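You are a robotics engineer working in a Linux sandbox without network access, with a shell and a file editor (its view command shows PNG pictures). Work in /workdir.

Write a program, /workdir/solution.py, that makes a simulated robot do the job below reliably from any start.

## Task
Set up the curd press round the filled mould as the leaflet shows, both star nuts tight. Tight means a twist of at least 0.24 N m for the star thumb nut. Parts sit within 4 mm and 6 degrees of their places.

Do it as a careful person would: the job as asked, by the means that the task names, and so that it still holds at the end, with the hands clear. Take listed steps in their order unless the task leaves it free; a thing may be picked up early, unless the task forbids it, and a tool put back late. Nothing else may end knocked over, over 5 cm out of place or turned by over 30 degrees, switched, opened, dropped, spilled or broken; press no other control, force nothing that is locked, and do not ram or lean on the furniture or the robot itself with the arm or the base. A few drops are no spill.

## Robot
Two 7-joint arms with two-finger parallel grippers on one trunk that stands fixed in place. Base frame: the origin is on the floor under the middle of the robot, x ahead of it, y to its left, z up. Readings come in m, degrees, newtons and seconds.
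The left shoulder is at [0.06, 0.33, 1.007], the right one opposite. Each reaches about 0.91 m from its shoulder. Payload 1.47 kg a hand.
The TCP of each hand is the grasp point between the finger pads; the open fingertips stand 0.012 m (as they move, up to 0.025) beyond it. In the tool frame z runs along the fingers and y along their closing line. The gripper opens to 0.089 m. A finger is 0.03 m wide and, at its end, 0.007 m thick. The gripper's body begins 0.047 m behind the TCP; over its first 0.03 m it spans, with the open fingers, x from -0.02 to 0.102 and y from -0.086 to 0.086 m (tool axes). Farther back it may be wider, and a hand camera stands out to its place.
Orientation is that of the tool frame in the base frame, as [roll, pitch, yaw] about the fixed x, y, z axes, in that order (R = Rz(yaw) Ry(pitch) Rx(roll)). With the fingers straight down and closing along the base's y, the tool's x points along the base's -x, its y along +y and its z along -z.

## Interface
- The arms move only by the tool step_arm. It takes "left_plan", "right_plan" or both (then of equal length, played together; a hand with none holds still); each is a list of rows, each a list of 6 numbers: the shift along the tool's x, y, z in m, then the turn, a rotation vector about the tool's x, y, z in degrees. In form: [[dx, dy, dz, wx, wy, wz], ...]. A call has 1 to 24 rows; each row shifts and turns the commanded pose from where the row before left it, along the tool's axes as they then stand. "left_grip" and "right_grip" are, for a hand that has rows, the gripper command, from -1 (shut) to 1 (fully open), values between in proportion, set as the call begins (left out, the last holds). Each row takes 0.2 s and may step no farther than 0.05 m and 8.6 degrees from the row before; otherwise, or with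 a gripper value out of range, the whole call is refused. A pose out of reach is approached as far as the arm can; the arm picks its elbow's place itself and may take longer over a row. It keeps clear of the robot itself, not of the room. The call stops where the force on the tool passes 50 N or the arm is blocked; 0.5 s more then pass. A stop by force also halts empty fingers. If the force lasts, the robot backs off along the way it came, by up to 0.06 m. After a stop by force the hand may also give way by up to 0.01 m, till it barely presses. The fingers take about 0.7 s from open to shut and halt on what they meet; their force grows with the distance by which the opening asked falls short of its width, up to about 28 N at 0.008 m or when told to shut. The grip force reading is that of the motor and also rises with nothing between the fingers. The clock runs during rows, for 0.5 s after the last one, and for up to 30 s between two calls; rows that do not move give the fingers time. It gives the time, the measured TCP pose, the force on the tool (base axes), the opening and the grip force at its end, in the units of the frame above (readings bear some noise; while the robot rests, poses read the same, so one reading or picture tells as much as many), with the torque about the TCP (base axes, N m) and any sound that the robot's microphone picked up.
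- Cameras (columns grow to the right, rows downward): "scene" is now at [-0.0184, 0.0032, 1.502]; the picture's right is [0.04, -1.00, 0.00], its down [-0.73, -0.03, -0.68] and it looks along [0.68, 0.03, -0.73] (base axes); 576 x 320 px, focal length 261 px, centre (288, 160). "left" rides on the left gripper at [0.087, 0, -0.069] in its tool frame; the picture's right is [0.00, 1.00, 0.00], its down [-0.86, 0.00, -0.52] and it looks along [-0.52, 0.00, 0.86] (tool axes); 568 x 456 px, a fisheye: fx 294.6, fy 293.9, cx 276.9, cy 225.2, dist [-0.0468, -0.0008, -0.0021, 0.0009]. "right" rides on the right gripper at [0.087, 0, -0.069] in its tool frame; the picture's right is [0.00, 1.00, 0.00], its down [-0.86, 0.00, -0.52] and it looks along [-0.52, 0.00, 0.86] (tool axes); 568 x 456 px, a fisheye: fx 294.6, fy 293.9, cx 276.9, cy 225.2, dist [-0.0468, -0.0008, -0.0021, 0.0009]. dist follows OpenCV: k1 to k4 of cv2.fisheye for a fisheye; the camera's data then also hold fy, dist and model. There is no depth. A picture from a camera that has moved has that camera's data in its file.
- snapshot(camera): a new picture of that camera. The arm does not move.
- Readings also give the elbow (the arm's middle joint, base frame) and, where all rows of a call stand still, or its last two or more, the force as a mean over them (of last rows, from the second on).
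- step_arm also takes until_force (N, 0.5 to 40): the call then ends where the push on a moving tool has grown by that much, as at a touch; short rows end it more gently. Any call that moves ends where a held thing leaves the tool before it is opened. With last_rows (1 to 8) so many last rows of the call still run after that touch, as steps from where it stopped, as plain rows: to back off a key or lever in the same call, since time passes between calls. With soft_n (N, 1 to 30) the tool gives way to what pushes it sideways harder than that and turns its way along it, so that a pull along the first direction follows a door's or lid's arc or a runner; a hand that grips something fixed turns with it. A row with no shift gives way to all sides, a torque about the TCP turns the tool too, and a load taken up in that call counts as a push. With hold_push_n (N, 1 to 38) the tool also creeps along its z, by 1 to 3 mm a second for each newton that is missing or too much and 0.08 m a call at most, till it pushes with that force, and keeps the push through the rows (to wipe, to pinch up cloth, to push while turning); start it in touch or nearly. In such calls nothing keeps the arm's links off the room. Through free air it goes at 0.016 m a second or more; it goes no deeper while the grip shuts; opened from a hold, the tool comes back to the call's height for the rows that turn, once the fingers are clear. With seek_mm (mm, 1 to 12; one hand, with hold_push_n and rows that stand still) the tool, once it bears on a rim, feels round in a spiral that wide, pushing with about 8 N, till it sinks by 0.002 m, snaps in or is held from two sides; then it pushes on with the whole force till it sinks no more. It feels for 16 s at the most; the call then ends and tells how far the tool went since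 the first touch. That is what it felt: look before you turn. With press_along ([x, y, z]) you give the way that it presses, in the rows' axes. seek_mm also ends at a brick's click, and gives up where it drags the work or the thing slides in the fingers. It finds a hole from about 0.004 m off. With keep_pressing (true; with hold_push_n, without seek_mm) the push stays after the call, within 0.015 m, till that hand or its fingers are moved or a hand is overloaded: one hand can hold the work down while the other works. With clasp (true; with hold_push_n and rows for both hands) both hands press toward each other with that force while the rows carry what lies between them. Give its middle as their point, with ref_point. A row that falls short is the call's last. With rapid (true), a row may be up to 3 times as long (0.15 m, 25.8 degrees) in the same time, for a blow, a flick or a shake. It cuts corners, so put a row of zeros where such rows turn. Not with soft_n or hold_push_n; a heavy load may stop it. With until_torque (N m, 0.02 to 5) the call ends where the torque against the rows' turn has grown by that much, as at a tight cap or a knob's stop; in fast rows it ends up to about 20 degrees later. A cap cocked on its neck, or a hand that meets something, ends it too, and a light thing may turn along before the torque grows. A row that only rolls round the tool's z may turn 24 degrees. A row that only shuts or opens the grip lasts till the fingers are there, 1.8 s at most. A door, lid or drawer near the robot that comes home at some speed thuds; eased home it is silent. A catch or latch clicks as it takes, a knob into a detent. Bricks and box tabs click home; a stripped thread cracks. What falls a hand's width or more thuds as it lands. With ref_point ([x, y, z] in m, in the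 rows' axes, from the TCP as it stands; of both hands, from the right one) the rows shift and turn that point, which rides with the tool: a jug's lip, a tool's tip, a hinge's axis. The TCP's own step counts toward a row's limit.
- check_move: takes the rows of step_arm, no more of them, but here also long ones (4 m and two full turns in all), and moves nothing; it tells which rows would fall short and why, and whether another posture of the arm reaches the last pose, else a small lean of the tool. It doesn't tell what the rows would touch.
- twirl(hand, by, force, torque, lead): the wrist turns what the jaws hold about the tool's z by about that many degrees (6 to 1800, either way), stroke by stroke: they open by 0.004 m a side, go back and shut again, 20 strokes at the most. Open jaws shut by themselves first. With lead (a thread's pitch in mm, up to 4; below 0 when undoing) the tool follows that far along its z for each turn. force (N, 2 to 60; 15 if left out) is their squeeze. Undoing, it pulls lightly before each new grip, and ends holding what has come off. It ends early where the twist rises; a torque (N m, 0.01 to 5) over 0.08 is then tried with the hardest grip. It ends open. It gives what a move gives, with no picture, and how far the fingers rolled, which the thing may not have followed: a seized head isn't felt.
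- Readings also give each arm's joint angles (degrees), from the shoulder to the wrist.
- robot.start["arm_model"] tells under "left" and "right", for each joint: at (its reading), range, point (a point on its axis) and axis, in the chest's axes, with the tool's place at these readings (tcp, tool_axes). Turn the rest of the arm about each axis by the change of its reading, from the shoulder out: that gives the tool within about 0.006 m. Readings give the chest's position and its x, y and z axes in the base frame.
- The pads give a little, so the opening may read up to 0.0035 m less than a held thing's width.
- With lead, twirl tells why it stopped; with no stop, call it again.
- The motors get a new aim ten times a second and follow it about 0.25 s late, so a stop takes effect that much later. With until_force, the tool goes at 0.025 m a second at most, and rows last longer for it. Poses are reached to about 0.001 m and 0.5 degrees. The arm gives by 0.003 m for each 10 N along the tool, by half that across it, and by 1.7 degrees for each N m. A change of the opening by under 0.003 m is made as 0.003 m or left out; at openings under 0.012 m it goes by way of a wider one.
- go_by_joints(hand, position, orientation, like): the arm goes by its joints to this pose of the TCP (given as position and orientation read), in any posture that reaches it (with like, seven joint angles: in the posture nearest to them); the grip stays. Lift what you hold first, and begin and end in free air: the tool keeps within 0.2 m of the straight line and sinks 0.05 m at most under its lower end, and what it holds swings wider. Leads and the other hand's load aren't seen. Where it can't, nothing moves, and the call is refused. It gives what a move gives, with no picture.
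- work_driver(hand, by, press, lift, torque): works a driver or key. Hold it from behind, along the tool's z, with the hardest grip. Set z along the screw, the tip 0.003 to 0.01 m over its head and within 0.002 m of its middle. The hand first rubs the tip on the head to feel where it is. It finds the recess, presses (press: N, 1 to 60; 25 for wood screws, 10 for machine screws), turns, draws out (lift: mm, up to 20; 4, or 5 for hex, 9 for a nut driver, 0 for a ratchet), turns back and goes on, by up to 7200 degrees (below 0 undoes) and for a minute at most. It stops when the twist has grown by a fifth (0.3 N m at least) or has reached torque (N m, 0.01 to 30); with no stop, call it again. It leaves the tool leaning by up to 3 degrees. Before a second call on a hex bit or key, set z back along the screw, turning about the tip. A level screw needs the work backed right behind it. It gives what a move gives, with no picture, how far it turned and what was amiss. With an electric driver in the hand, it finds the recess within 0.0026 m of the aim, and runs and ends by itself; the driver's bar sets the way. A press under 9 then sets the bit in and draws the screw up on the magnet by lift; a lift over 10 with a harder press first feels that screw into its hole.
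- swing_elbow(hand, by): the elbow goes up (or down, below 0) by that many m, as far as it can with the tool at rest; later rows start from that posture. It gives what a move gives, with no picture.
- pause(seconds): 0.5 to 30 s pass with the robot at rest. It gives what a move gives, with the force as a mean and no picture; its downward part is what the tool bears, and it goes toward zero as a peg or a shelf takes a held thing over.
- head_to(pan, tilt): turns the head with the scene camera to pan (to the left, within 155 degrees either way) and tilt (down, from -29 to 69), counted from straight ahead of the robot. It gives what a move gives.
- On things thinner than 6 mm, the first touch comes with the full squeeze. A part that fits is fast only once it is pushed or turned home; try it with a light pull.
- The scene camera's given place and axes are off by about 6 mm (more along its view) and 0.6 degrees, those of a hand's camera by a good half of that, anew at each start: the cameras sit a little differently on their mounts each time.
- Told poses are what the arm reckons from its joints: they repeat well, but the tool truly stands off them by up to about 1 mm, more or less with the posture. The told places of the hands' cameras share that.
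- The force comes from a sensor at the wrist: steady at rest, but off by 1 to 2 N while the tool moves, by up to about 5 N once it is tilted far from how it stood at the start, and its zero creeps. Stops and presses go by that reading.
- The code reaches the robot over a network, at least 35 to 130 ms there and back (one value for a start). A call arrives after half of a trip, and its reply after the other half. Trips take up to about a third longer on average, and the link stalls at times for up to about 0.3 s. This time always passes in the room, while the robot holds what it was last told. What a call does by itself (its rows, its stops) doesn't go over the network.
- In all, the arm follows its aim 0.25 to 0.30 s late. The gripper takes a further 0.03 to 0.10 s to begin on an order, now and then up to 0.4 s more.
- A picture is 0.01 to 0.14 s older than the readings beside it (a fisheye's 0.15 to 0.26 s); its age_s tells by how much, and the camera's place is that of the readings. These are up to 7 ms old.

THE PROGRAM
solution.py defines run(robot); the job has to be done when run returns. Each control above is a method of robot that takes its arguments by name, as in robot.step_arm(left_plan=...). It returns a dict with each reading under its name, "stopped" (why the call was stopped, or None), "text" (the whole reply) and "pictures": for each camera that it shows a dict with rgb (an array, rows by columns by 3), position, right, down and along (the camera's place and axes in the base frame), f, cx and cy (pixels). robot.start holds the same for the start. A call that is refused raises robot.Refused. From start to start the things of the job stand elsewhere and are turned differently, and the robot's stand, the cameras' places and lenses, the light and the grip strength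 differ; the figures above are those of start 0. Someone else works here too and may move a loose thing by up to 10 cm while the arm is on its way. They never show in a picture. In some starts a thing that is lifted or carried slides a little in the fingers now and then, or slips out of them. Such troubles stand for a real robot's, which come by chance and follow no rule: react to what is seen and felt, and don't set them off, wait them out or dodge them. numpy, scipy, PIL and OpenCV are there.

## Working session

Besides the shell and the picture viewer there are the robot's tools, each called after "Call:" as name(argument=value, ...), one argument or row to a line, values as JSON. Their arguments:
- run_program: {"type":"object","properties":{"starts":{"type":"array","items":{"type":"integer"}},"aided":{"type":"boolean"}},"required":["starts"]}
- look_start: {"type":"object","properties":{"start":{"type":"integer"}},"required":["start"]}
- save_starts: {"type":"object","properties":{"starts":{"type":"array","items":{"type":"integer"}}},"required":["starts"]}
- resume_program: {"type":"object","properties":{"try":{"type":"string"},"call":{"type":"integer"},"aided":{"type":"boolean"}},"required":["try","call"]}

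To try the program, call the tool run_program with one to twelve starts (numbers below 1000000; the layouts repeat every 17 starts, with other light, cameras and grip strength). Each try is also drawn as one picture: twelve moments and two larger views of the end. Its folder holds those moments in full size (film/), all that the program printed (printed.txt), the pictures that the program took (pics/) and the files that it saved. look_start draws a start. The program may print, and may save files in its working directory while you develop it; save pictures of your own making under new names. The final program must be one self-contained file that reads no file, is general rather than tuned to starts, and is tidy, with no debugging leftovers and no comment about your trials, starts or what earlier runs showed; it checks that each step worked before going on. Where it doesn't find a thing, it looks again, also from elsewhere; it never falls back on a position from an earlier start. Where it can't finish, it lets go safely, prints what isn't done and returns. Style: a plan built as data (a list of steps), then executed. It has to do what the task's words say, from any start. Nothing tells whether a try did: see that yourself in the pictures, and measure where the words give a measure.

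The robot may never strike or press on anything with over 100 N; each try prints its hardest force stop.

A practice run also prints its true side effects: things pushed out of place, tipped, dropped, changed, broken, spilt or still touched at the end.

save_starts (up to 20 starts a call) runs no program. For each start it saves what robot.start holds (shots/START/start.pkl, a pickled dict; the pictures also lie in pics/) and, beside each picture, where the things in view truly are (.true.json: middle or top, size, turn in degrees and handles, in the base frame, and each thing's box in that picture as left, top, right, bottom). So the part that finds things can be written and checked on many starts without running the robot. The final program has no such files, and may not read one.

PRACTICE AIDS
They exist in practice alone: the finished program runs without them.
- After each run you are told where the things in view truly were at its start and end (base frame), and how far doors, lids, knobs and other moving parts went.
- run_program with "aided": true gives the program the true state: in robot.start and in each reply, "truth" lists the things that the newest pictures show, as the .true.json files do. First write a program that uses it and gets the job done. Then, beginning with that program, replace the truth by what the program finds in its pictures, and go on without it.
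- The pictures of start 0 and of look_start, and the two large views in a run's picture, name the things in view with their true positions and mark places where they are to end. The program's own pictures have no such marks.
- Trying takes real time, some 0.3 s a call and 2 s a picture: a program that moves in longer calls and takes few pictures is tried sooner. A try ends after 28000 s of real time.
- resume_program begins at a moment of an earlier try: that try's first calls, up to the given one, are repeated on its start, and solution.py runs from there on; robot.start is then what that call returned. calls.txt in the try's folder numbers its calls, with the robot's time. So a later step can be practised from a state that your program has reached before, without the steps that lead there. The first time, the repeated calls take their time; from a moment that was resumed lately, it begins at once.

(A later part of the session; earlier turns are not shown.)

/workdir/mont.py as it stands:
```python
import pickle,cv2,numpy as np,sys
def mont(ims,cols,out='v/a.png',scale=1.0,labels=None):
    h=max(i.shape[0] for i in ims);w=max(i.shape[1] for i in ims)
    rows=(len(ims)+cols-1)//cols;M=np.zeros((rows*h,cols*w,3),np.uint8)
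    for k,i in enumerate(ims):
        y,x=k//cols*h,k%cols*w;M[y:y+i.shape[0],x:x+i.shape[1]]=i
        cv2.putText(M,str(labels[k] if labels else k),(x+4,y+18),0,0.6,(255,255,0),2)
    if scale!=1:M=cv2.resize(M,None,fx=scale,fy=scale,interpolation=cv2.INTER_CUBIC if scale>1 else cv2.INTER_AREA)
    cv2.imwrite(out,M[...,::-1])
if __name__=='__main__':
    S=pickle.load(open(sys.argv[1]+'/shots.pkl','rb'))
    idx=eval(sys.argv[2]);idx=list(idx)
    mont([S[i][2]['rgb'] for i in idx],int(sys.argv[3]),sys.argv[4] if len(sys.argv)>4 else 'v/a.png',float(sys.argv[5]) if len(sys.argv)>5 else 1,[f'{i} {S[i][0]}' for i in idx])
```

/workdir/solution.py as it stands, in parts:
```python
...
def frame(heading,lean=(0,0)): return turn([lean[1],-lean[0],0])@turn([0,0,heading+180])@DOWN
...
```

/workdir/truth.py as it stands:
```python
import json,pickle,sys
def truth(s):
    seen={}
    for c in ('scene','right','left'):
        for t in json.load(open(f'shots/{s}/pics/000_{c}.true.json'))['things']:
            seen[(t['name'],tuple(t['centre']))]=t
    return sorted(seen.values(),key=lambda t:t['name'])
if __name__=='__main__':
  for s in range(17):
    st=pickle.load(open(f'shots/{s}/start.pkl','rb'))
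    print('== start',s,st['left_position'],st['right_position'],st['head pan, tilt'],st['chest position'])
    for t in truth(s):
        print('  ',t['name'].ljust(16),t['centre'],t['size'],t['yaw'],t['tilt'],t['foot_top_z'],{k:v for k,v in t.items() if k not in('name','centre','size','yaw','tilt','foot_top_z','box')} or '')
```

View /workdir/v/a.png

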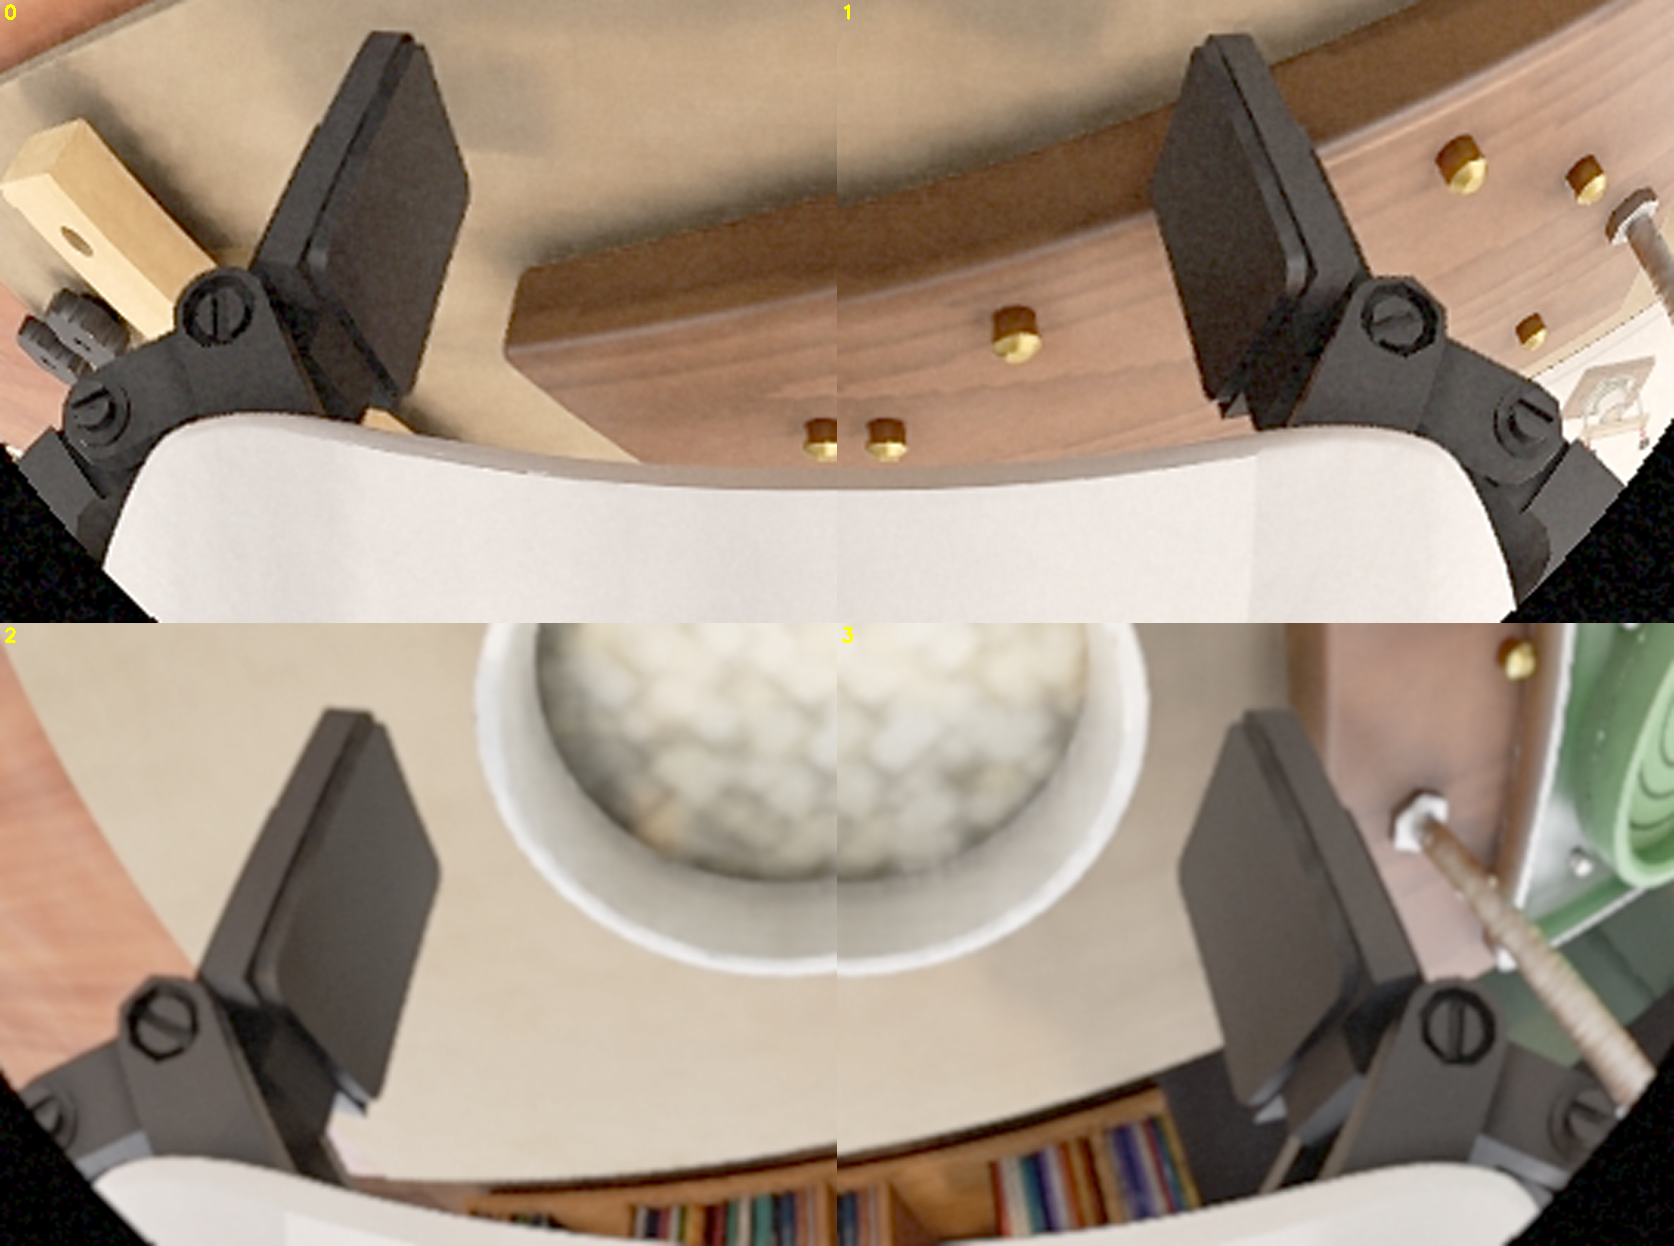

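```bash
mkdir -p /workdir/src; cd /workdir
cat > src/a_geometry.py <<'EOF'
"""Sets up the curd press round the filled mould and tightens both star nuts.

The parts are found by fitting their outlines to the hand cameras' pictures. For each part a grasp
is sought that reaches, and keeps clear of everything, both where it lies and where it goes.
Lengths are in m and angles in degrees; a pose is a 4 x 4 matrix in the base frame.
"""
import itertools
from dataclasses import dataclass

import cv2
import numpy as np
from scipy.spatial.transform import Rotation

# ---------------------------------------------------------------- geometry

UP = np.array([0.0, 0.0, 1.0])
norm = np.linalg.norm


class Trouble(Exception):
    """A move or a look did not work out; the step may be tried again."""


def turn(vector):
    return Rotation.from_rotvec(np.array(vector, float), degrees=True).as_matrix()


def turn_of(matrix):
    return Rotation.from_matrix(matrix[..., :3, :3]).as_rotvec(degrees=True)


def wrap(angle):
    return (angle + 180) % 360 - 180


def toward(angle):
    angle = np.radians(angle)
    return np.stack([np.cos(angle), np.sin(angle), 0 * angle], -1)


def bearing(vector):
    return np.degrees(np.arctan2(vector[..., 1], vector[..., 0]))


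def angle_between(a, b):
    return np.degrees(np.arctan2(norm(np.cross(a, b), axis=-1), (a * b).sum(-1)))


def pose(position=(0, 0, 0), axes=np.eye(3)):
    position = np.asarray(position, float)
    result = np.zeros(np.broadcast_shapes(position.shape[:-1], axes.shape[:-2]) + (4, 4))
    result[..., :3, :3], result[..., :3, 3], result[..., 3, 3] = axes, position, 1
    return result


def upright(position, yaw=0.0):
    return pose(position, turn(np.multiply.outer(yaw, UP)))


def shifted(frame, shift):
    return pose(frame[..., :3, 3] + shift, frame[..., :3, :3])


def turned(frame, vector, pivot):
    axes = turn(vector)
    return pose(pivot - axes @ pivot, axes) @ frame


def inverse(frame):
    return np.linalg.inv(frame)


def carry(frame, points):
    """Points given in a frame, in the axes that the frame is given in."""
    points = np.asarray(points, float)
    if points.ndim == 1:
        return frame[..., :3, :3] @ points + frame[..., :3, 3]
    return points @ np.swapaxes(frame[..., :3, :3], -1, -2) + frame[..., None, :3, 3]


def hand_axes(heading, lean):
    """Tool axes with the camera's side toward heading and the fingers swung from straight down by lean."""
    return turn(np.cross(lean, UP)) @ turn(np.multiply.outer(heading + 180, UP)) @ np.diag([-1.0, 1.0, -1.0])


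def tilted(heading, tilt=0.0):
    """Tool axes with the fingers tilted about their closing line, toward the camera's side."""
    return hand_axes(heading, tilt * toward(heading))


def heading_and_lean(frame):
    fingers = frame[..., :3, 2]
    lean = angle_between(fingers, -UP)[..., None] * toward(bearing(fingers))
    return bearing((turn(np.cross(UP, lean)) @ frame[..., :3, :1])[..., 0]), lean


EOF
cat > src/b_shapes.py <<'EOF'
# ---------------------------------------------------------------- shapes

TABLE_TOP = 0.75
BOARD_TOP = 0.761
ROD_OFFSET, ROD_TOP = 0.1, 0.186
FULL_OPENING = 0.089


@dataclass(frozen=True)
class Prism:
    """An upright prism with a rounded rectangle as its section, hollow if it has a wall.

    The letters of edges name those that show in pictures: T and B the outer top and bottom,
    t and b the inner top and bottom, S the sides.
    """
    half_x: float
    half_y: float
    bottom: float
    top: float
    edges: str = "TBS"
    corner: float = 0.0
    wall: float = 1.0
    at: tuple = (0.0, 0.0)
    lobes: float = 0.0
    solid: bool = True

    def outline(self, inset, height):
        """Points round the section at a height, and their tangents."""
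        corner = max(self.corner - inset, 0)
        half = np.array([self.half_x - inset, self.half_y - inset, 0])
        points, tangents = [], []
        for side in range(4):
            out, along = toward(90 * side), toward(90 * side + 90)
            straight = abs(half @ along) - corner
            count = int(round(2 * straight / max(0.004, half.max() / 20)))
            steps = straight * (2 * np.arange(count) + 1 - count) / max(count, 1)
            points.append(out * abs(half @ out) + np.outer(steps, along))
            tangents.append(np.tile(along, (count, 1)))
            count = 14 if self.lobes else int(np.ceil(min(14, 2 + corner / 0.0028))) * (corner > 0)
            angles = 90 * (side + (np.arange(count) + 0.5) / max(count, 1))
            wave = np.radians(7 * angles)[:, None]
            radius = corner + self.lobes * (np.cos(wave) - 1)
            tangent = radius * toward(angles + 90) - 7 * self.lobes * np.sin(wave) * toward(angles)
            points.append((half - corner) * (out + along) + radius * toward(angles))
            tangents.append(tangent / norm(tangent, axis=1, keepdims=True))
        return np.vstack(points) + [*self.at, height], np.vstack(tangents)


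def disc(radius, bottom, top, edges="TBS", **more):
    return Prism(radius, radius, bottom, top, edges, corner=radius, **more)


def mirrored(x, y):
    return sorted({(i * x, j * y) for i in (-1, 1) for j in (-1, 1)})


class Shape:
    """Prisms in a part's own frame, whose origin is in the middle of its underside."""

    def __init__(self, *prisms, period=0.0):
        self.prisms, self.period = prisms, period
        self.height = max(prism.top for prism in prisms)
        outlines = [prism.outline(prism.wall if edge in "tb" else 0, prism.top if edge in "Tt" else prism.bottom)
                    for prism in prisms for edge in prism.edges if edge != "S"]
        self.points, self.tangents = (np.vstack(column) for column in zip(*outlines))
        self.radius = norm(self.points[:, :2], axis=1).max()
        solids = np.array([[*p.at, p.half_x, p.half_y, p.corner, p.wall, p.bottom, p.top] for p in prisms if p.solid])
        self.at, self.half = solids[:, :2], solids[:, 2:4]
        self.corner, self.wall, self.bottom, self.top = solids[:, 4:].T

    def section(self, offset):
        """Signed distance from the outside of each prism's section."""
        x = np.abs(offset[..., 0]) - self.half[:, 0] + self.corner
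        y = np.abs(offset[..., 1]) - self.half[:, 1] + self.corner
        return np.hypot(np.maximum(x, 0), np.maximum(y, 0)) + np.minimum(np.maximum(x, y), 0) - self.corner

    def distance(self, points):
        across = self.section(points[..., None, :2] - self.at)
        across = np.maximum(across, -across - self.wall)
        along = np.maximum(self.bottom - points[..., 2:], points[..., 2:] - self.top)
        outside = np.hypot(np.maximum(across, 0), np.maximum(along, 0))
        return (outside + np.minimum(np.maximum(across, along), 0)).min(-1)

    def hides(self, points, eye, slack=0.0003):
        """Which points have some of this shape between them and the eye."""
        ray = eye - points
        rise = np.where(np.abs(ray[:, 2:]) < 1e-9, 1e-9, ray[:, 2:])
        low, high = (self.bottom + slack - points[:, 2:]) / rise, (self.top - slack - points[:, 2:]) / rise
        first, last = np.maximum(np.minimum(low, high), 0), np.minimum(np.maximum(low, high), 1)
        offset, run = points[:, None, :2] - self.at, ray[:, None, :2]
        nearest = -(offset * run / self.half ** 2).sum(-1) / ((run / self.half) ** 2).sum(-1).clip(1e-12)
        a, b, c = (self.section(offset + run * t[..., None]) for t in (first, last, np.clip(nearest, first, last)))
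        enters, meets_wall = np.minimum(np.minimum(a, b), c) < -slack, np.maximum(a, b) > slack - self.wall
        return ((first < last) & enters & meets_wall).any(1)

    def edges(self, eye):
        """All edge points and tangents, with the sides of round prisms as seen from the eye."""
        points, tangents = [self.points], [self.tangents]
        for prism in self.prisms:
            offset = eye - [*prism.at, eye[2]]
            if "S" in prism.edges and prism.corner == prism.half_x and norm(offset) > 1.2 * prism.corner:
                angles = bearing(offset) + np.degrees(np.arccos(prism.corner / norm(offset))) * np.array([-1, 1])
                heights = np.linspace(prism.bottom, prism.top, int(min(20, 3 + (prism.top - prism.bottom) / 0.003)))[1:-1]
                side = prism.corner * toward(angles)[:, None] + [*prism.at, 0] + np.outer(heights, UP)
                points.append(side.reshape(-1, 3))
                tangents.append(np.tile(UP, (2 * len(heights), 1)))
        return np.vstack(points), np.vstack(tangents)


SHAPES = {
    "board": Shape(Prism(0.165, 0.395, 0, 0.011, "T"),
                   *[Prism(0.004, 0.024, 0.011, 0.023, "", at=(x, -0.208)) for x in (-0.095, 0.025)],
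                   *[disc(0.0035, 0.011, 0.021, "", at=(-0.135, y)) for y in (-0.28, -0.35)], period=180),
    "base": Shape(Prism(0.125, 0.08, 0, 0.028, "T"),
                  *[disc(0.004, 0.028, ROD_TOP, "TS", at=at) for at in mirrored(ROD_OFFSET, 0)],
                  *[disc(0.007, 0.028, 0.034, "T", at=at) for at in mirrored(ROD_OFFSET, 0)],
                  *[disc(0.0035, 0.028, 0.036, "T", at=at) for at in mirrored(0.076, 0.035) + mirrored(0.04, 0.066)],
                  period=180),
    "tray": Shape(Prism(0.07, 0.06, 0, 0.016, "TBt", corner=0.005, wall=0.003), Prism(0.067, 0.057, 0, 0.004, ""),
                  *[disc(0.0025, 0.004, 0.013, "T", at=at) for at in mirrored(0.038, 0.038)], period=180),
    "stand": Shape(disc(0.0495, 0, 0.022, "TBtS", wall=0.0055), disc(0.044, 0, 0.0075, "T")),
    "mould": Shape(disc(0.0425, 0, 0.065, "TBtS", wall=0.003), disc(0.0395, 0, 0.0435, "T")),
    "follower": Shape(disc(0.038, 0, 0.01), disc(0.011, 0.01, 0.034)),
    "block": Shape(disc(0.021, 0, 0.028, "BbS", wall=0.0085), disc(0.021, 0.028, 0.042, "TS")),
    "bar": Shape(Prism(0.12, 0.016, 0, 0.018, "TB"),
                 *[disc(0.0055, 0, 0.018, "T", at=at, solid=False) for at in mirrored(ROD_OFFSET, 0)], period=180),
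    "collar": Shape(disc(0.009, 0, 0.014, "TBtbS", wall=0.0043)),
    "nut": Shape(disc(0.009, 0, 0.006, "B"), disc(0.0185, 0.006, 0.018, "TB", lobes=0.0012, solid=False),
                 disc(0.0173, 0.006, 0.018, ""), disc(0.0034, 0, 0.018, "T", solid=False), period=360 / 7),
}


@dataclass(eq=False)
class Part:
    kind: str
    pose: np.ndarray
    seated: bool = False

    @property
    def shape(self):
        return SHAPES[self.kind]

    @property
    def middle(self):
        return carry(self.pose, UP * self.shape.height / 2)

    @property
    def tilt(self):
        return angle_between(self.pose[:3, 2], UP)

    def distance(self, points):
        return self.shape.distance(carry(inverse(self.pose), points))


def finger_reach(opening):
    """How far the fingertips stand beyond the TCP."""
    return np.sqrt(0.0567 ** 2 - ((opening - 0.0165) / 2) ** 2) - 0.0313


def finger_balls(opening):
    """The fingers, their links and the gripper's front as balls (x, y, z, radius) in the tool frame."""
    half, tip = opening / 2, finger_reach(opening)
    knuckle = np.array([0, 0.043 + 0.37 * opening, -0.043 - 0.2 * opening - 1.8 * opening ** 2, 0.011])
    root = np.array([0, half + 0.008, tip - 0.05, 0.012])
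    side = [(x, half + 0.0035, tip - back, 0.0035) for x in np.linspace(-0.0115, 0.0115, 5) for back in (0.0035, 0.009)]
    side += [(x, half + 0.0035, tip - back, 0.0035) for x in (-0.0115, 0.0115) for back in (0.016, 0.023, 0.03, 0.037)]
    side += [(x, half + 0.0065, tip - back, 0.0065) for x in (-0.004, 0.004) for back in (0.016, 0.025, 0.034)]
    side += [root, (root + knuckle) / 2, knuckle, (0, 0.03, -0.07, 0.023)]
    side += [(x, y, -0.057, 0.01) for x in (-0.013, 0.013) for y in (0.008, 0.024, 0.04)]
    return np.vstack([side, np.array(side) * [1, -1, 1, 1]])


BODY_BALLS = np.array([(0, 0, -0.07, 0.023), (0, 0.022, -0.1, 0.03), (0, -0.022, -0.1, 0.03),
                       (0, 0.012, -0.135, 0.037), (0, -0.012, -0.135, 0.037), (0, 0, -0.18, 0.042), (0, 0, -0.24, 0.047),
                       (0.089, 0, -0.083, 0.021), (0.066, 0, -0.104, 0.01), (0.048, 0, -0.116, 0.01),
                       *[(-0.043, y, z, 0.015) for y in (-0.011, 0.011) for z in (-0.093, -0.112)]])


EOF
cat > src/c_vision.py <<'EOF'
# ---------------------------------------------------------------- pictures and outline fitting


class View:
    """A hand camera's picture, with the camera's pose put right by the correction of its mount."""

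    def __init__(self, picture, tool, opening, mount):
        u, _, v = np.linalg.svd(np.array([picture["right"], picture["down"], picture["along"]], float).T)
        self.told, self.tool, self.opening = pose(picture["position"], u @ v), tool, opening
        self.camera = self.told @ mount
        self.focal = np.array([picture["f"], picture["fy"]])
        self.centre = np.array([picture["cx"], picture["cy"]])
        self.lens = np.r_[picture["dist"][::-1], 1]
        self.image = cv2.GaussianBlur(picture["rgb"].astype(np.float32), (0, 0), 0.7)
        gx, gy = (cv2.Sobel(self.image, -1, i, 1 - i) / 8 for i in (1, 0))
        tensor = np.dstack([(gx * gx - gy * gy).sum(2), 2 * (gx * gy).sum(2)])
        size = norm(tensor, axis=2, keepdims=True) + 1e-6
        self.grain = tensor / size * contrast(np.sqrt(size))

    @property
    def eye(self):
        return self.camera[:3, 3]

    def project(self, points):
        local = (points - self.eye) @ self.camera[:3, :3]
        off_axis = np.hypot(local[..., 0], local[..., 1]) + 1e-12
        angle = np.arctan2(off_axis, local[..., 2])
        return local[..., :2] * (angle * np.polyval(self.lens, angle ** 2) / off_axis)[..., None] * self.focal + self.centre

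    def sample(self, pixels):
        return cv2.remap(self.image, pixels.astype(np.float32), None, cv2.INTER_LINEAR, borderMode=cv2.BORDER_REPLICATE)

    def frames(self, pixels):
        inside = (pixels > 5) & (pixels < np.array(self.image.shape[1::-1]) - 6)
        return inside.all(-1) & (norm(pixels - self.centre, axis=-1) < 0.95 * self.focal[0])

    def sees(self, points, parts):
        """Which points are in the picture and hidden neither by the hand nor by a part."""
        seen = self.frames(self.project(points))
        balls, ray = finger_balls(self.opening), points - self.eye
        centres, length = carry(self.tool, balls[:, :3]) - self.eye, norm(ray, axis=1, keepdims=True)
        along = ray @ centres.T / length
        passes = (centres ** 2).sum(1) - along ** 2 < (balls[:, 3] + 0.0015) ** 2
        seen &= ~(passes & (along < length + 0.002)).any(1)
        for part in parts:
            back = inverse(part.pose)
            seen &= ~part.shape.hides(carry(back, points), carry(back, self.eye))
        return seen

    def trace(self, points, tangents):
        """Pixels of edge points, the edges' normals there and how the pixels move with the points."""
        pixels = self.project(points)
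        flow = (self.project(points[:, None] + 1e-5 * np.eye(3)) - pixels[:, None]) / 1e-5
        along = np.einsum("ni,nij->nj", tangents, flow)
        return pixels, along[:, ::-1] * [1, -1] / norm(along, axis=1, keepdims=True).clip(1e-9), flow

    def outline(self, part, others):
        points, tangents = part.shape.edges(carry(inverse(part.pose), self.eye))
        points, tangents = carry(part.pose, points), tangents @ part.pose[:3, :3].T
        seen = self.sees(points, [part, *in_line(self.eye, part, others)])
        return points[seen], tangents[seen]

    def agreement(self, pixels, normals):
        """How much of an edge with that normal the picture has at each pixel, from -1 to 1."""
        spot = np.clip(np.rint(pixels).astype(int), 0, np.array(self.image.shape[1::-1]) - 1)
        grain = self.grain[spot[..., 1], spot[..., 0]]
        return grain[..., 0] * (normals[:, 0] ** 2 - normals[:, 1] ** 2) + grain[..., 1] * 2 * normals.prod(1)

    def nearest_edges(self, pixels, normals, reach):
        """Distance along each normal to the likeliest edge within reach, and that edge's weight."""
        steps = np.arange(-2 * reach - 2, 2 * reach + 3) / 2
        line = pixels[:, None] + steps[:, None] * normals[:, None]
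        aside = 0.8 * normals[:, None, ::-1] * [1, -1]
        slope = norm(np.gradient(self.sample(line + aside) + self.sample(line - aside), axis=1), axis=2)
        before, here, after = slope[:, :-2], slope[:, 1:-1], slope[:, 2:]
        worth = ((here >= before) & (here > after)) * np.sqrt(here) * np.exp(-(steps[1:-1] / reach) ** 2)
        best = np.arange(len(pixels)), worth.argmax(1)
        fine = (before - after)[best] / np.minimum((before - 2 * here + after)[best], -1e-6) / 4
        return steps[1:-1][best[1]] + fine.clip(-0.5, 0.5), contrast(here[best]) * (worth[best] > 0)


def contrast(slope):
    return slope ** 2 / (slope ** 2 + 6 ** 2)


def in_line(eye, part, others):
    """The parts that may stand between the eye and a part."""
    ray = eye - part.middle
    for other in others:
        offset = other.middle - part.middle
        gap = norm(offset - ray * np.clip(offset @ ray / (ray @ ray), 0, 1))
        if other is not part and gap < sum(np.hypot(p.shape.radius, p.shape.height / 2) for p in (part, other)):
            yield other


def match(part, views, others=()):
    """How well the part's outline agrees with the pictures, from 0 to 1."""
    scores = [np.zeros(8)]
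    for view in views:
        scores.append(view.agreement(*view.trace(*view.outline(part, others))[:2]))
    return np.concatenate(scores).mean()


def sweep(part, views, others, reach, yaws=(0,)):
    """Moves the part to the best of all level shifts within reach and of the given turns."""
    step = min(norm(view.eye - part.middle) / view.focal[0] for view in views) * 1.3
    line = np.arange(-int(reach / step), int(reach / step) + 1) * step
    shifts = np.array([(x, y, 0) for x in line for y in line if np.hypot(x, y) <= reach])
    best = -np.inf, part.pose
    for yaw in yaws:
        trial = Part(part.kind, turned(part.pose, yaw * part.pose[:3, 2], part.middle))
        total, count = np.zeros(len(shifts)), 8
        for view in views:
            points, tangents = view.outline(trial, [other for other in others if other is not part])
            every = 1 + len(points) // 120
            pixels, normals, flow = view.trace(points[::every], tangents[::every])
            total += view.agreement(pixels + np.tensordot(shifts, flow, (1, 1)), normals).sum(1)
            count += len(pixels)
        if total.max() / count > best[0]:
            best = total.max() / count, shifted(trial.pose, shifts[total.argmax()])
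    part.pose = best[1]
    return best[0]


def edge_equations(view, points, tangents, pivot, reach):
    """Weighted linear equations for the shift and the turn about pivot that put the points on edges."""
    pixels, normals, flow = view.trace(points, tangents)
    miss, weight = view.nearest_edges(pixels, normals, reach)
    pull = np.einsum("nij,nj->ni", flow, normals)
    weight = np.sqrt(weight / (1 + (3 * miss / reach) ** 2))
    return np.c_[pull, np.radians(np.cross(points - pivot, pull)), miss] * weight[:, None]


def solve(equations, moved, freedom):
    """The least squares step, given how far the thing has moved already and how far it may."""
    scaled = np.vstack([np.zeros((1, 7)), *equations])
    a, b = scaled[:, :6] * freedom, scaled[:, 6]
    return freedom * np.linalg.solve(a.T @ a + np.eye(6), a.T @ b - moved / np.maximum(freedom, 1e-12))


def fit(part, views, others, freedom, reaches=(4, 3, 3, 2, 2)):
    """Refines the part's pose; freedom holds the likely error of its shift and of its turn."""
    moved, freedom = np.zeros(6), np.array(freedom)
    for reach in reaches:
        outlines = [(view, *view.outline(part, others)) for view in views]
        step = solve([edge_equations(*outline, part.middle, reach) for outline in outlines if len(outline[1])], moved, freedom)
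        part.pose = shifted(turned(part.pose, step[3:], part.middle), step[:3])
        moved += step
    return match(part, views, others)


LEVEL = (0.01, 0.01, 0, 0, 0, 5)
FREE = (0.01, 0.01, 0.004, 10, 10, 10)


def finger_outline(opening):
    """Points and tangents of the open fingers' outline as their own camera sees it."""
    half, tip = opening / 2, finger_reach(opening)
    lines = [((0.015, half + 0.007, tip - 0.006), (0.015, half + 0.007, tip - 0.03), 16),
             ((0.0135, half + 0.003, tip - 0.0008), (0.0135, half + 0.006, tip - 0.0008), 4),
             ((0.009, half, tip - 0.001), (-0.009, half, tip - 0.001), 12),
             ((-0.014, half, tip - 0.006), (-0.014, half, tip - 0.028), 12)]
    points = np.vstack([np.linspace(*line) for line in lines])
    tangents = np.vstack([np.tile(np.subtract(b, a) / norm(np.subtract(b, a)), (n, 1)) for a, b, n in lines])
    return np.vstack([points, points * [1, -1, 1]]), np.vstack([tangents, tangents * [1, -1, 1]])


def find_mount(views):
    """The correction of a camera's pose that puts the fingers where its pictures show them."""
    points, tangents = finger_outline(views[0].opening)
    seat = inverse(views[0].told) @ views[0].tool
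    points, tangents = carry(seat, points), tangents @ seat[:3, :3].T
    brightest = {"rgb": np.max([view.image for view in views], 0), "position": (0, 0, 0), "right": (1, 0, 0),
                 "down": (0, 1, 0), "along": (0, 0, 1), "dist": views[0].lens[-2::-1],
                 **dict(zip(("f", "fy", "cx", "cy"), (*views[0].focal, *views[0].centre)))}
    view = View(brightest, seat, views[0].opening, pose())
    line = np.arange(-0.012, 0.0121, 0.0008)
    shifts = np.array(list(itertools.product(line, repeat=3)))
    normals = view.trace(points, tangents)[1]
    scores = [view.agreement(view.project(points + chunk[:, None]), normals).mean(1) for chunk in np.array_split(shifts, 20)]
    correction, moved = pose(shifts[np.concatenate(scores).argmax()]), np.zeros(6)
    for reach in (4, 3, 3, 2, 2):
        equations = edge_equations(view, carry(correction, points), tangents, np.zeros(3), reach)
        step = solve([equations], moved, np.array([0.01, 0.01, 0.01, 0.1, 0.1, 0.4]))
        correction, moved = pose(step[:3], turn(step[3:])) @ correction, moved + step
    return inverse(correction), view.agreement(view.project(carry(correction, points)), normals).mean()


EOF
cat > dev.py <<'EOF'
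import glob,pickle,time,sys
exec(''.join(open(f).read() for f in sorted(glob.glob('/workdir/src/*.py'))))
from mont import mont
from truth import truth
np.set_printoptions(precision=4,suppress=True,linewidth=170)
KIND={'press base':'base','whey tray':'tray','draining stand':'stand','cheese mould':'mould','follower disc':'follower','pressure block':'block','cross bar':'bar','brass collar':'collar','star thumb nut':'nut'}
def tool_of(rd,h): return pose(rd[h+'_position'],Rotation.from_euler('xyz',rd[h+'_orientation'],degrees=True).as_matrix())
def mkview(s,mount=None):
    tag,h,pic,rd=s;v=View(pic,tool_of(rd,h),rd[h+'_opening'],pose() if mount is None else mount);v.h=h;v.tag=tag;v.rgb=pic['rgb'];return v
def load(run): return pickle.load(open(f'/workdir/runs/{run}/shots.pkl','rb'))
def survey(s): return load(f'007_start{s}' if s<9 else f'008_start{s}')
def calibrated(s):
    S=survey(s);M={h:find_mount([mkview(x) for x in S if x[1]==h]) for h in('right','left')}
    return [mkview(x,M[x[1]][0]) for x in S],M
def true_parts(s):
    out=[]
    for t in truth(s):
        if t['name'] in KIND:
            k=KIND[t['name']];p=Part(k,upright([*t['centre'][:2],0.773 if k=='bar' else 0.761],t['yaw']));p.true=t;out.append(p)
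    bar=[p for p in out if p.kind=='bar'][0]
    return [Part('board',upright([bar.pose[0,3]+0.035,bar.pose[1,3]+0.208,0.75]))]+out
def draw(view,parts,others=(),scale=2,crop=None,extra=None,gamma=0.8):
    im=cv2.resize((255*(view.rgb/255.)**gamma).astype('uint8'),None,fx=scale,fy=scale,interpolation=cv2.INTER_CUBIC)
    P=[view.project(view.outline(p,others)[0]) for p in parts]+([view.project(extra)] if extra is not None else [])
    for px in P:
        for u in px: cv2.circle(im,tuple(int(c) for c in (u+0.5)*scale-0.5+0.5),1,(255,0,255),-1)
    if crop:
        c=view.project(parts[0].middle) if crop[0] is None else np.array(crop[0]);r=crop[1]
        im=cv2.getRectSubPix(im,(int(2*r*scale),int(2*r*scale)),tuple(float(int(x)) for x in c*scale))
    return im
EOF
cat > t2.py <<'EOF'
from dev import *
ims=[]
for s in range(17):
    t=time.time();V,M=calibrated(s)
    print(s,*[(h[0],(M[h][0][:3,3]*1e3).round(1),turn_of(M[h][0]).round(2),round(M[h][1],2)) for h in M],round(time.time()-t,1))
    if s in(0,5):
        for v in (V[2],V[5]): ims.append(draw(v,true_parts(s),true_parts(s),1.5,extra=carry(v.tool,finger_outline(v.opening)[0])))
mont(ims,2,'v/a.png')
EOF
python3 t2.py
```

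```text
0 ('r', array([0.5, 1. , 6.8]), array([-0.  , -0.01,  0.11]), np.float64(0.73)) ('l', array([ 2.5, -1.1, -1.9]), array([-0.  ,  0.01,  0.27]), np.float64(0.7)) 0.8
1 ('r', array([0.4, 0.7, 2.9]), array([-0.01, -0.  , -0.23]), np.float64(0.69)) ('l', array([ 2.6,  1.8, -0.6]), array([-0.01,  0.  ,  0.26]), np.float64(0.68)) 0.8
2 ('r', array([-1.7,  4.9, -0. ]), array([0. , 0. , 0.1]), np.float64(0.68)) ('l', array([ 1.9, -1.4, -2.2]), array([-0.01,  0.01,  0.24]), np.float64(0.76)) 0.8
3 ('r', array([-0.4,  1.5,  5.9]), array([-0.01,  0.01,  0.16]), np.float64(0.69)) ('l', array([-2.9,  2.2, -1.2]), array([0.  , 0.02, 0.27]), np.float64(0.74)) 0.7
4 ('r', array([-2.7,  1.9,  2.7]), array([0.  , 0.01, 0.14]), np.float64(0.73)) ('l', array([5.4, 0.7, 2.2]), array([ 0.  , -0.01,  0.19]), np.float64(0.73)) 0.7
5 ('r', array([-3. , -3. , -4.7]), array([-0.01, -0.  ,  0.03]), np.float64(0.68)) ('l', array([2.3, 4. , 5.3]), array([ 0.  , -0.01, -0.13]), np.float64(0.75)) 1.0
6 ('r', array([ 3.8, -3.4, -3. ]), array([ 0.  , -0.  ,  0.04]), np.float64(0.73)) ('l', array([-2.6, -1.4, -0.6]), array([-0.01,  0.  ,  0.28]), np.float64(0.75)) 0.7
7 ('r', array([-5.5, -2.5, -1.7]), array([0.  , 0.02, 0.38]), np.float64(0.72)) ('l', array([-2. ,  2.7,  0.4]), array([-0.  ,  0.01,  0.3 ]), np.float64(0.7)) 0.7
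8 ('r', array([-4.8,  0.3, -0.3]), array([ 0.  , -0.  , -0.16]), np.float64(0.7)) ('l', array([-1.4, -1.2,  2.2]), array([-0.  , -0.  ,  0.17]), np.float64(0.76)) 0.6
9 ('r', array([-2.1, -0.5,  0.9]), array([-0.  ,  0.01,  0.  ]), np.float64(0.66)) ('l', array([1. , 5.6, 2.4]), array([0.01, 0.  , 0.24]), np.float64(0.77)) 0.6
10 ('r', array([-0.6,  2. , -2. ]), array([-0.01, -0.  , -0.2 ]), np.float64(0.71)) ('l', array([ 4.4,  0.8, -1.5]), array([-0.01,  0.  ,  0.18]), np.float64(0.71)) 0.6
11 ('r', array([-0.6,  1.2, -0.2]), array([-0.01, -0.02, -0.32]), np.float64(0.66)) ('l', array([0.9, 0.2, 1.4]), array([-0.01, -0.  ,  0.07]), np.float64(0.7)) 1.0
12 ('r', array([2.9, 0.8, 0.3]), array([-0.  , -0.02, -0.2 ]), np.float64(0.73)) ('l', array([ 3.6,  0.4, 13.3]), array([0.01, 0.01, 0.37]), np.float64(0.71)) 1.0
13 ('r', array([-3.9,  2.7,  0. ]), array([-0.  ,  0.01,  0.07]), np.float64(0.69)) ('l', array([ 2.7, -2.4,  9.2]), array([-0.01,  0.  ,  0.13]), np.float64(0.69)) 0.7
14 ('r', array([-0.1,  0.3,  4.1]), array([-0.  , -0.01, -0.37]), np.float64(0.74)) ('l', array([ 1.3, -0.2, -3.6]), array([-0.01,  0.01,  0.2 ]), np.float64(0.74)) 0.9
15 ('r', array([ 3.7,  2.4, -0.9]), array([ 0.  , -0.01, -0.08]), np.float64(0.76)) ('l', array([0.5, 1.3, 4.5]), array([-0.01, -0.01, -0.11]), np.float64(0.71)) 1.8
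16 ('r', array([ 1. ,  2.5, -0.1]), array([-0.01,  0.  , -0.05]), np.float64(0.73)) ('l', array([ 0.7, -0.6,  8.1]), array([ 0.  , -0.  ,  0.25]), np.float64(0.76)) 0.7
```

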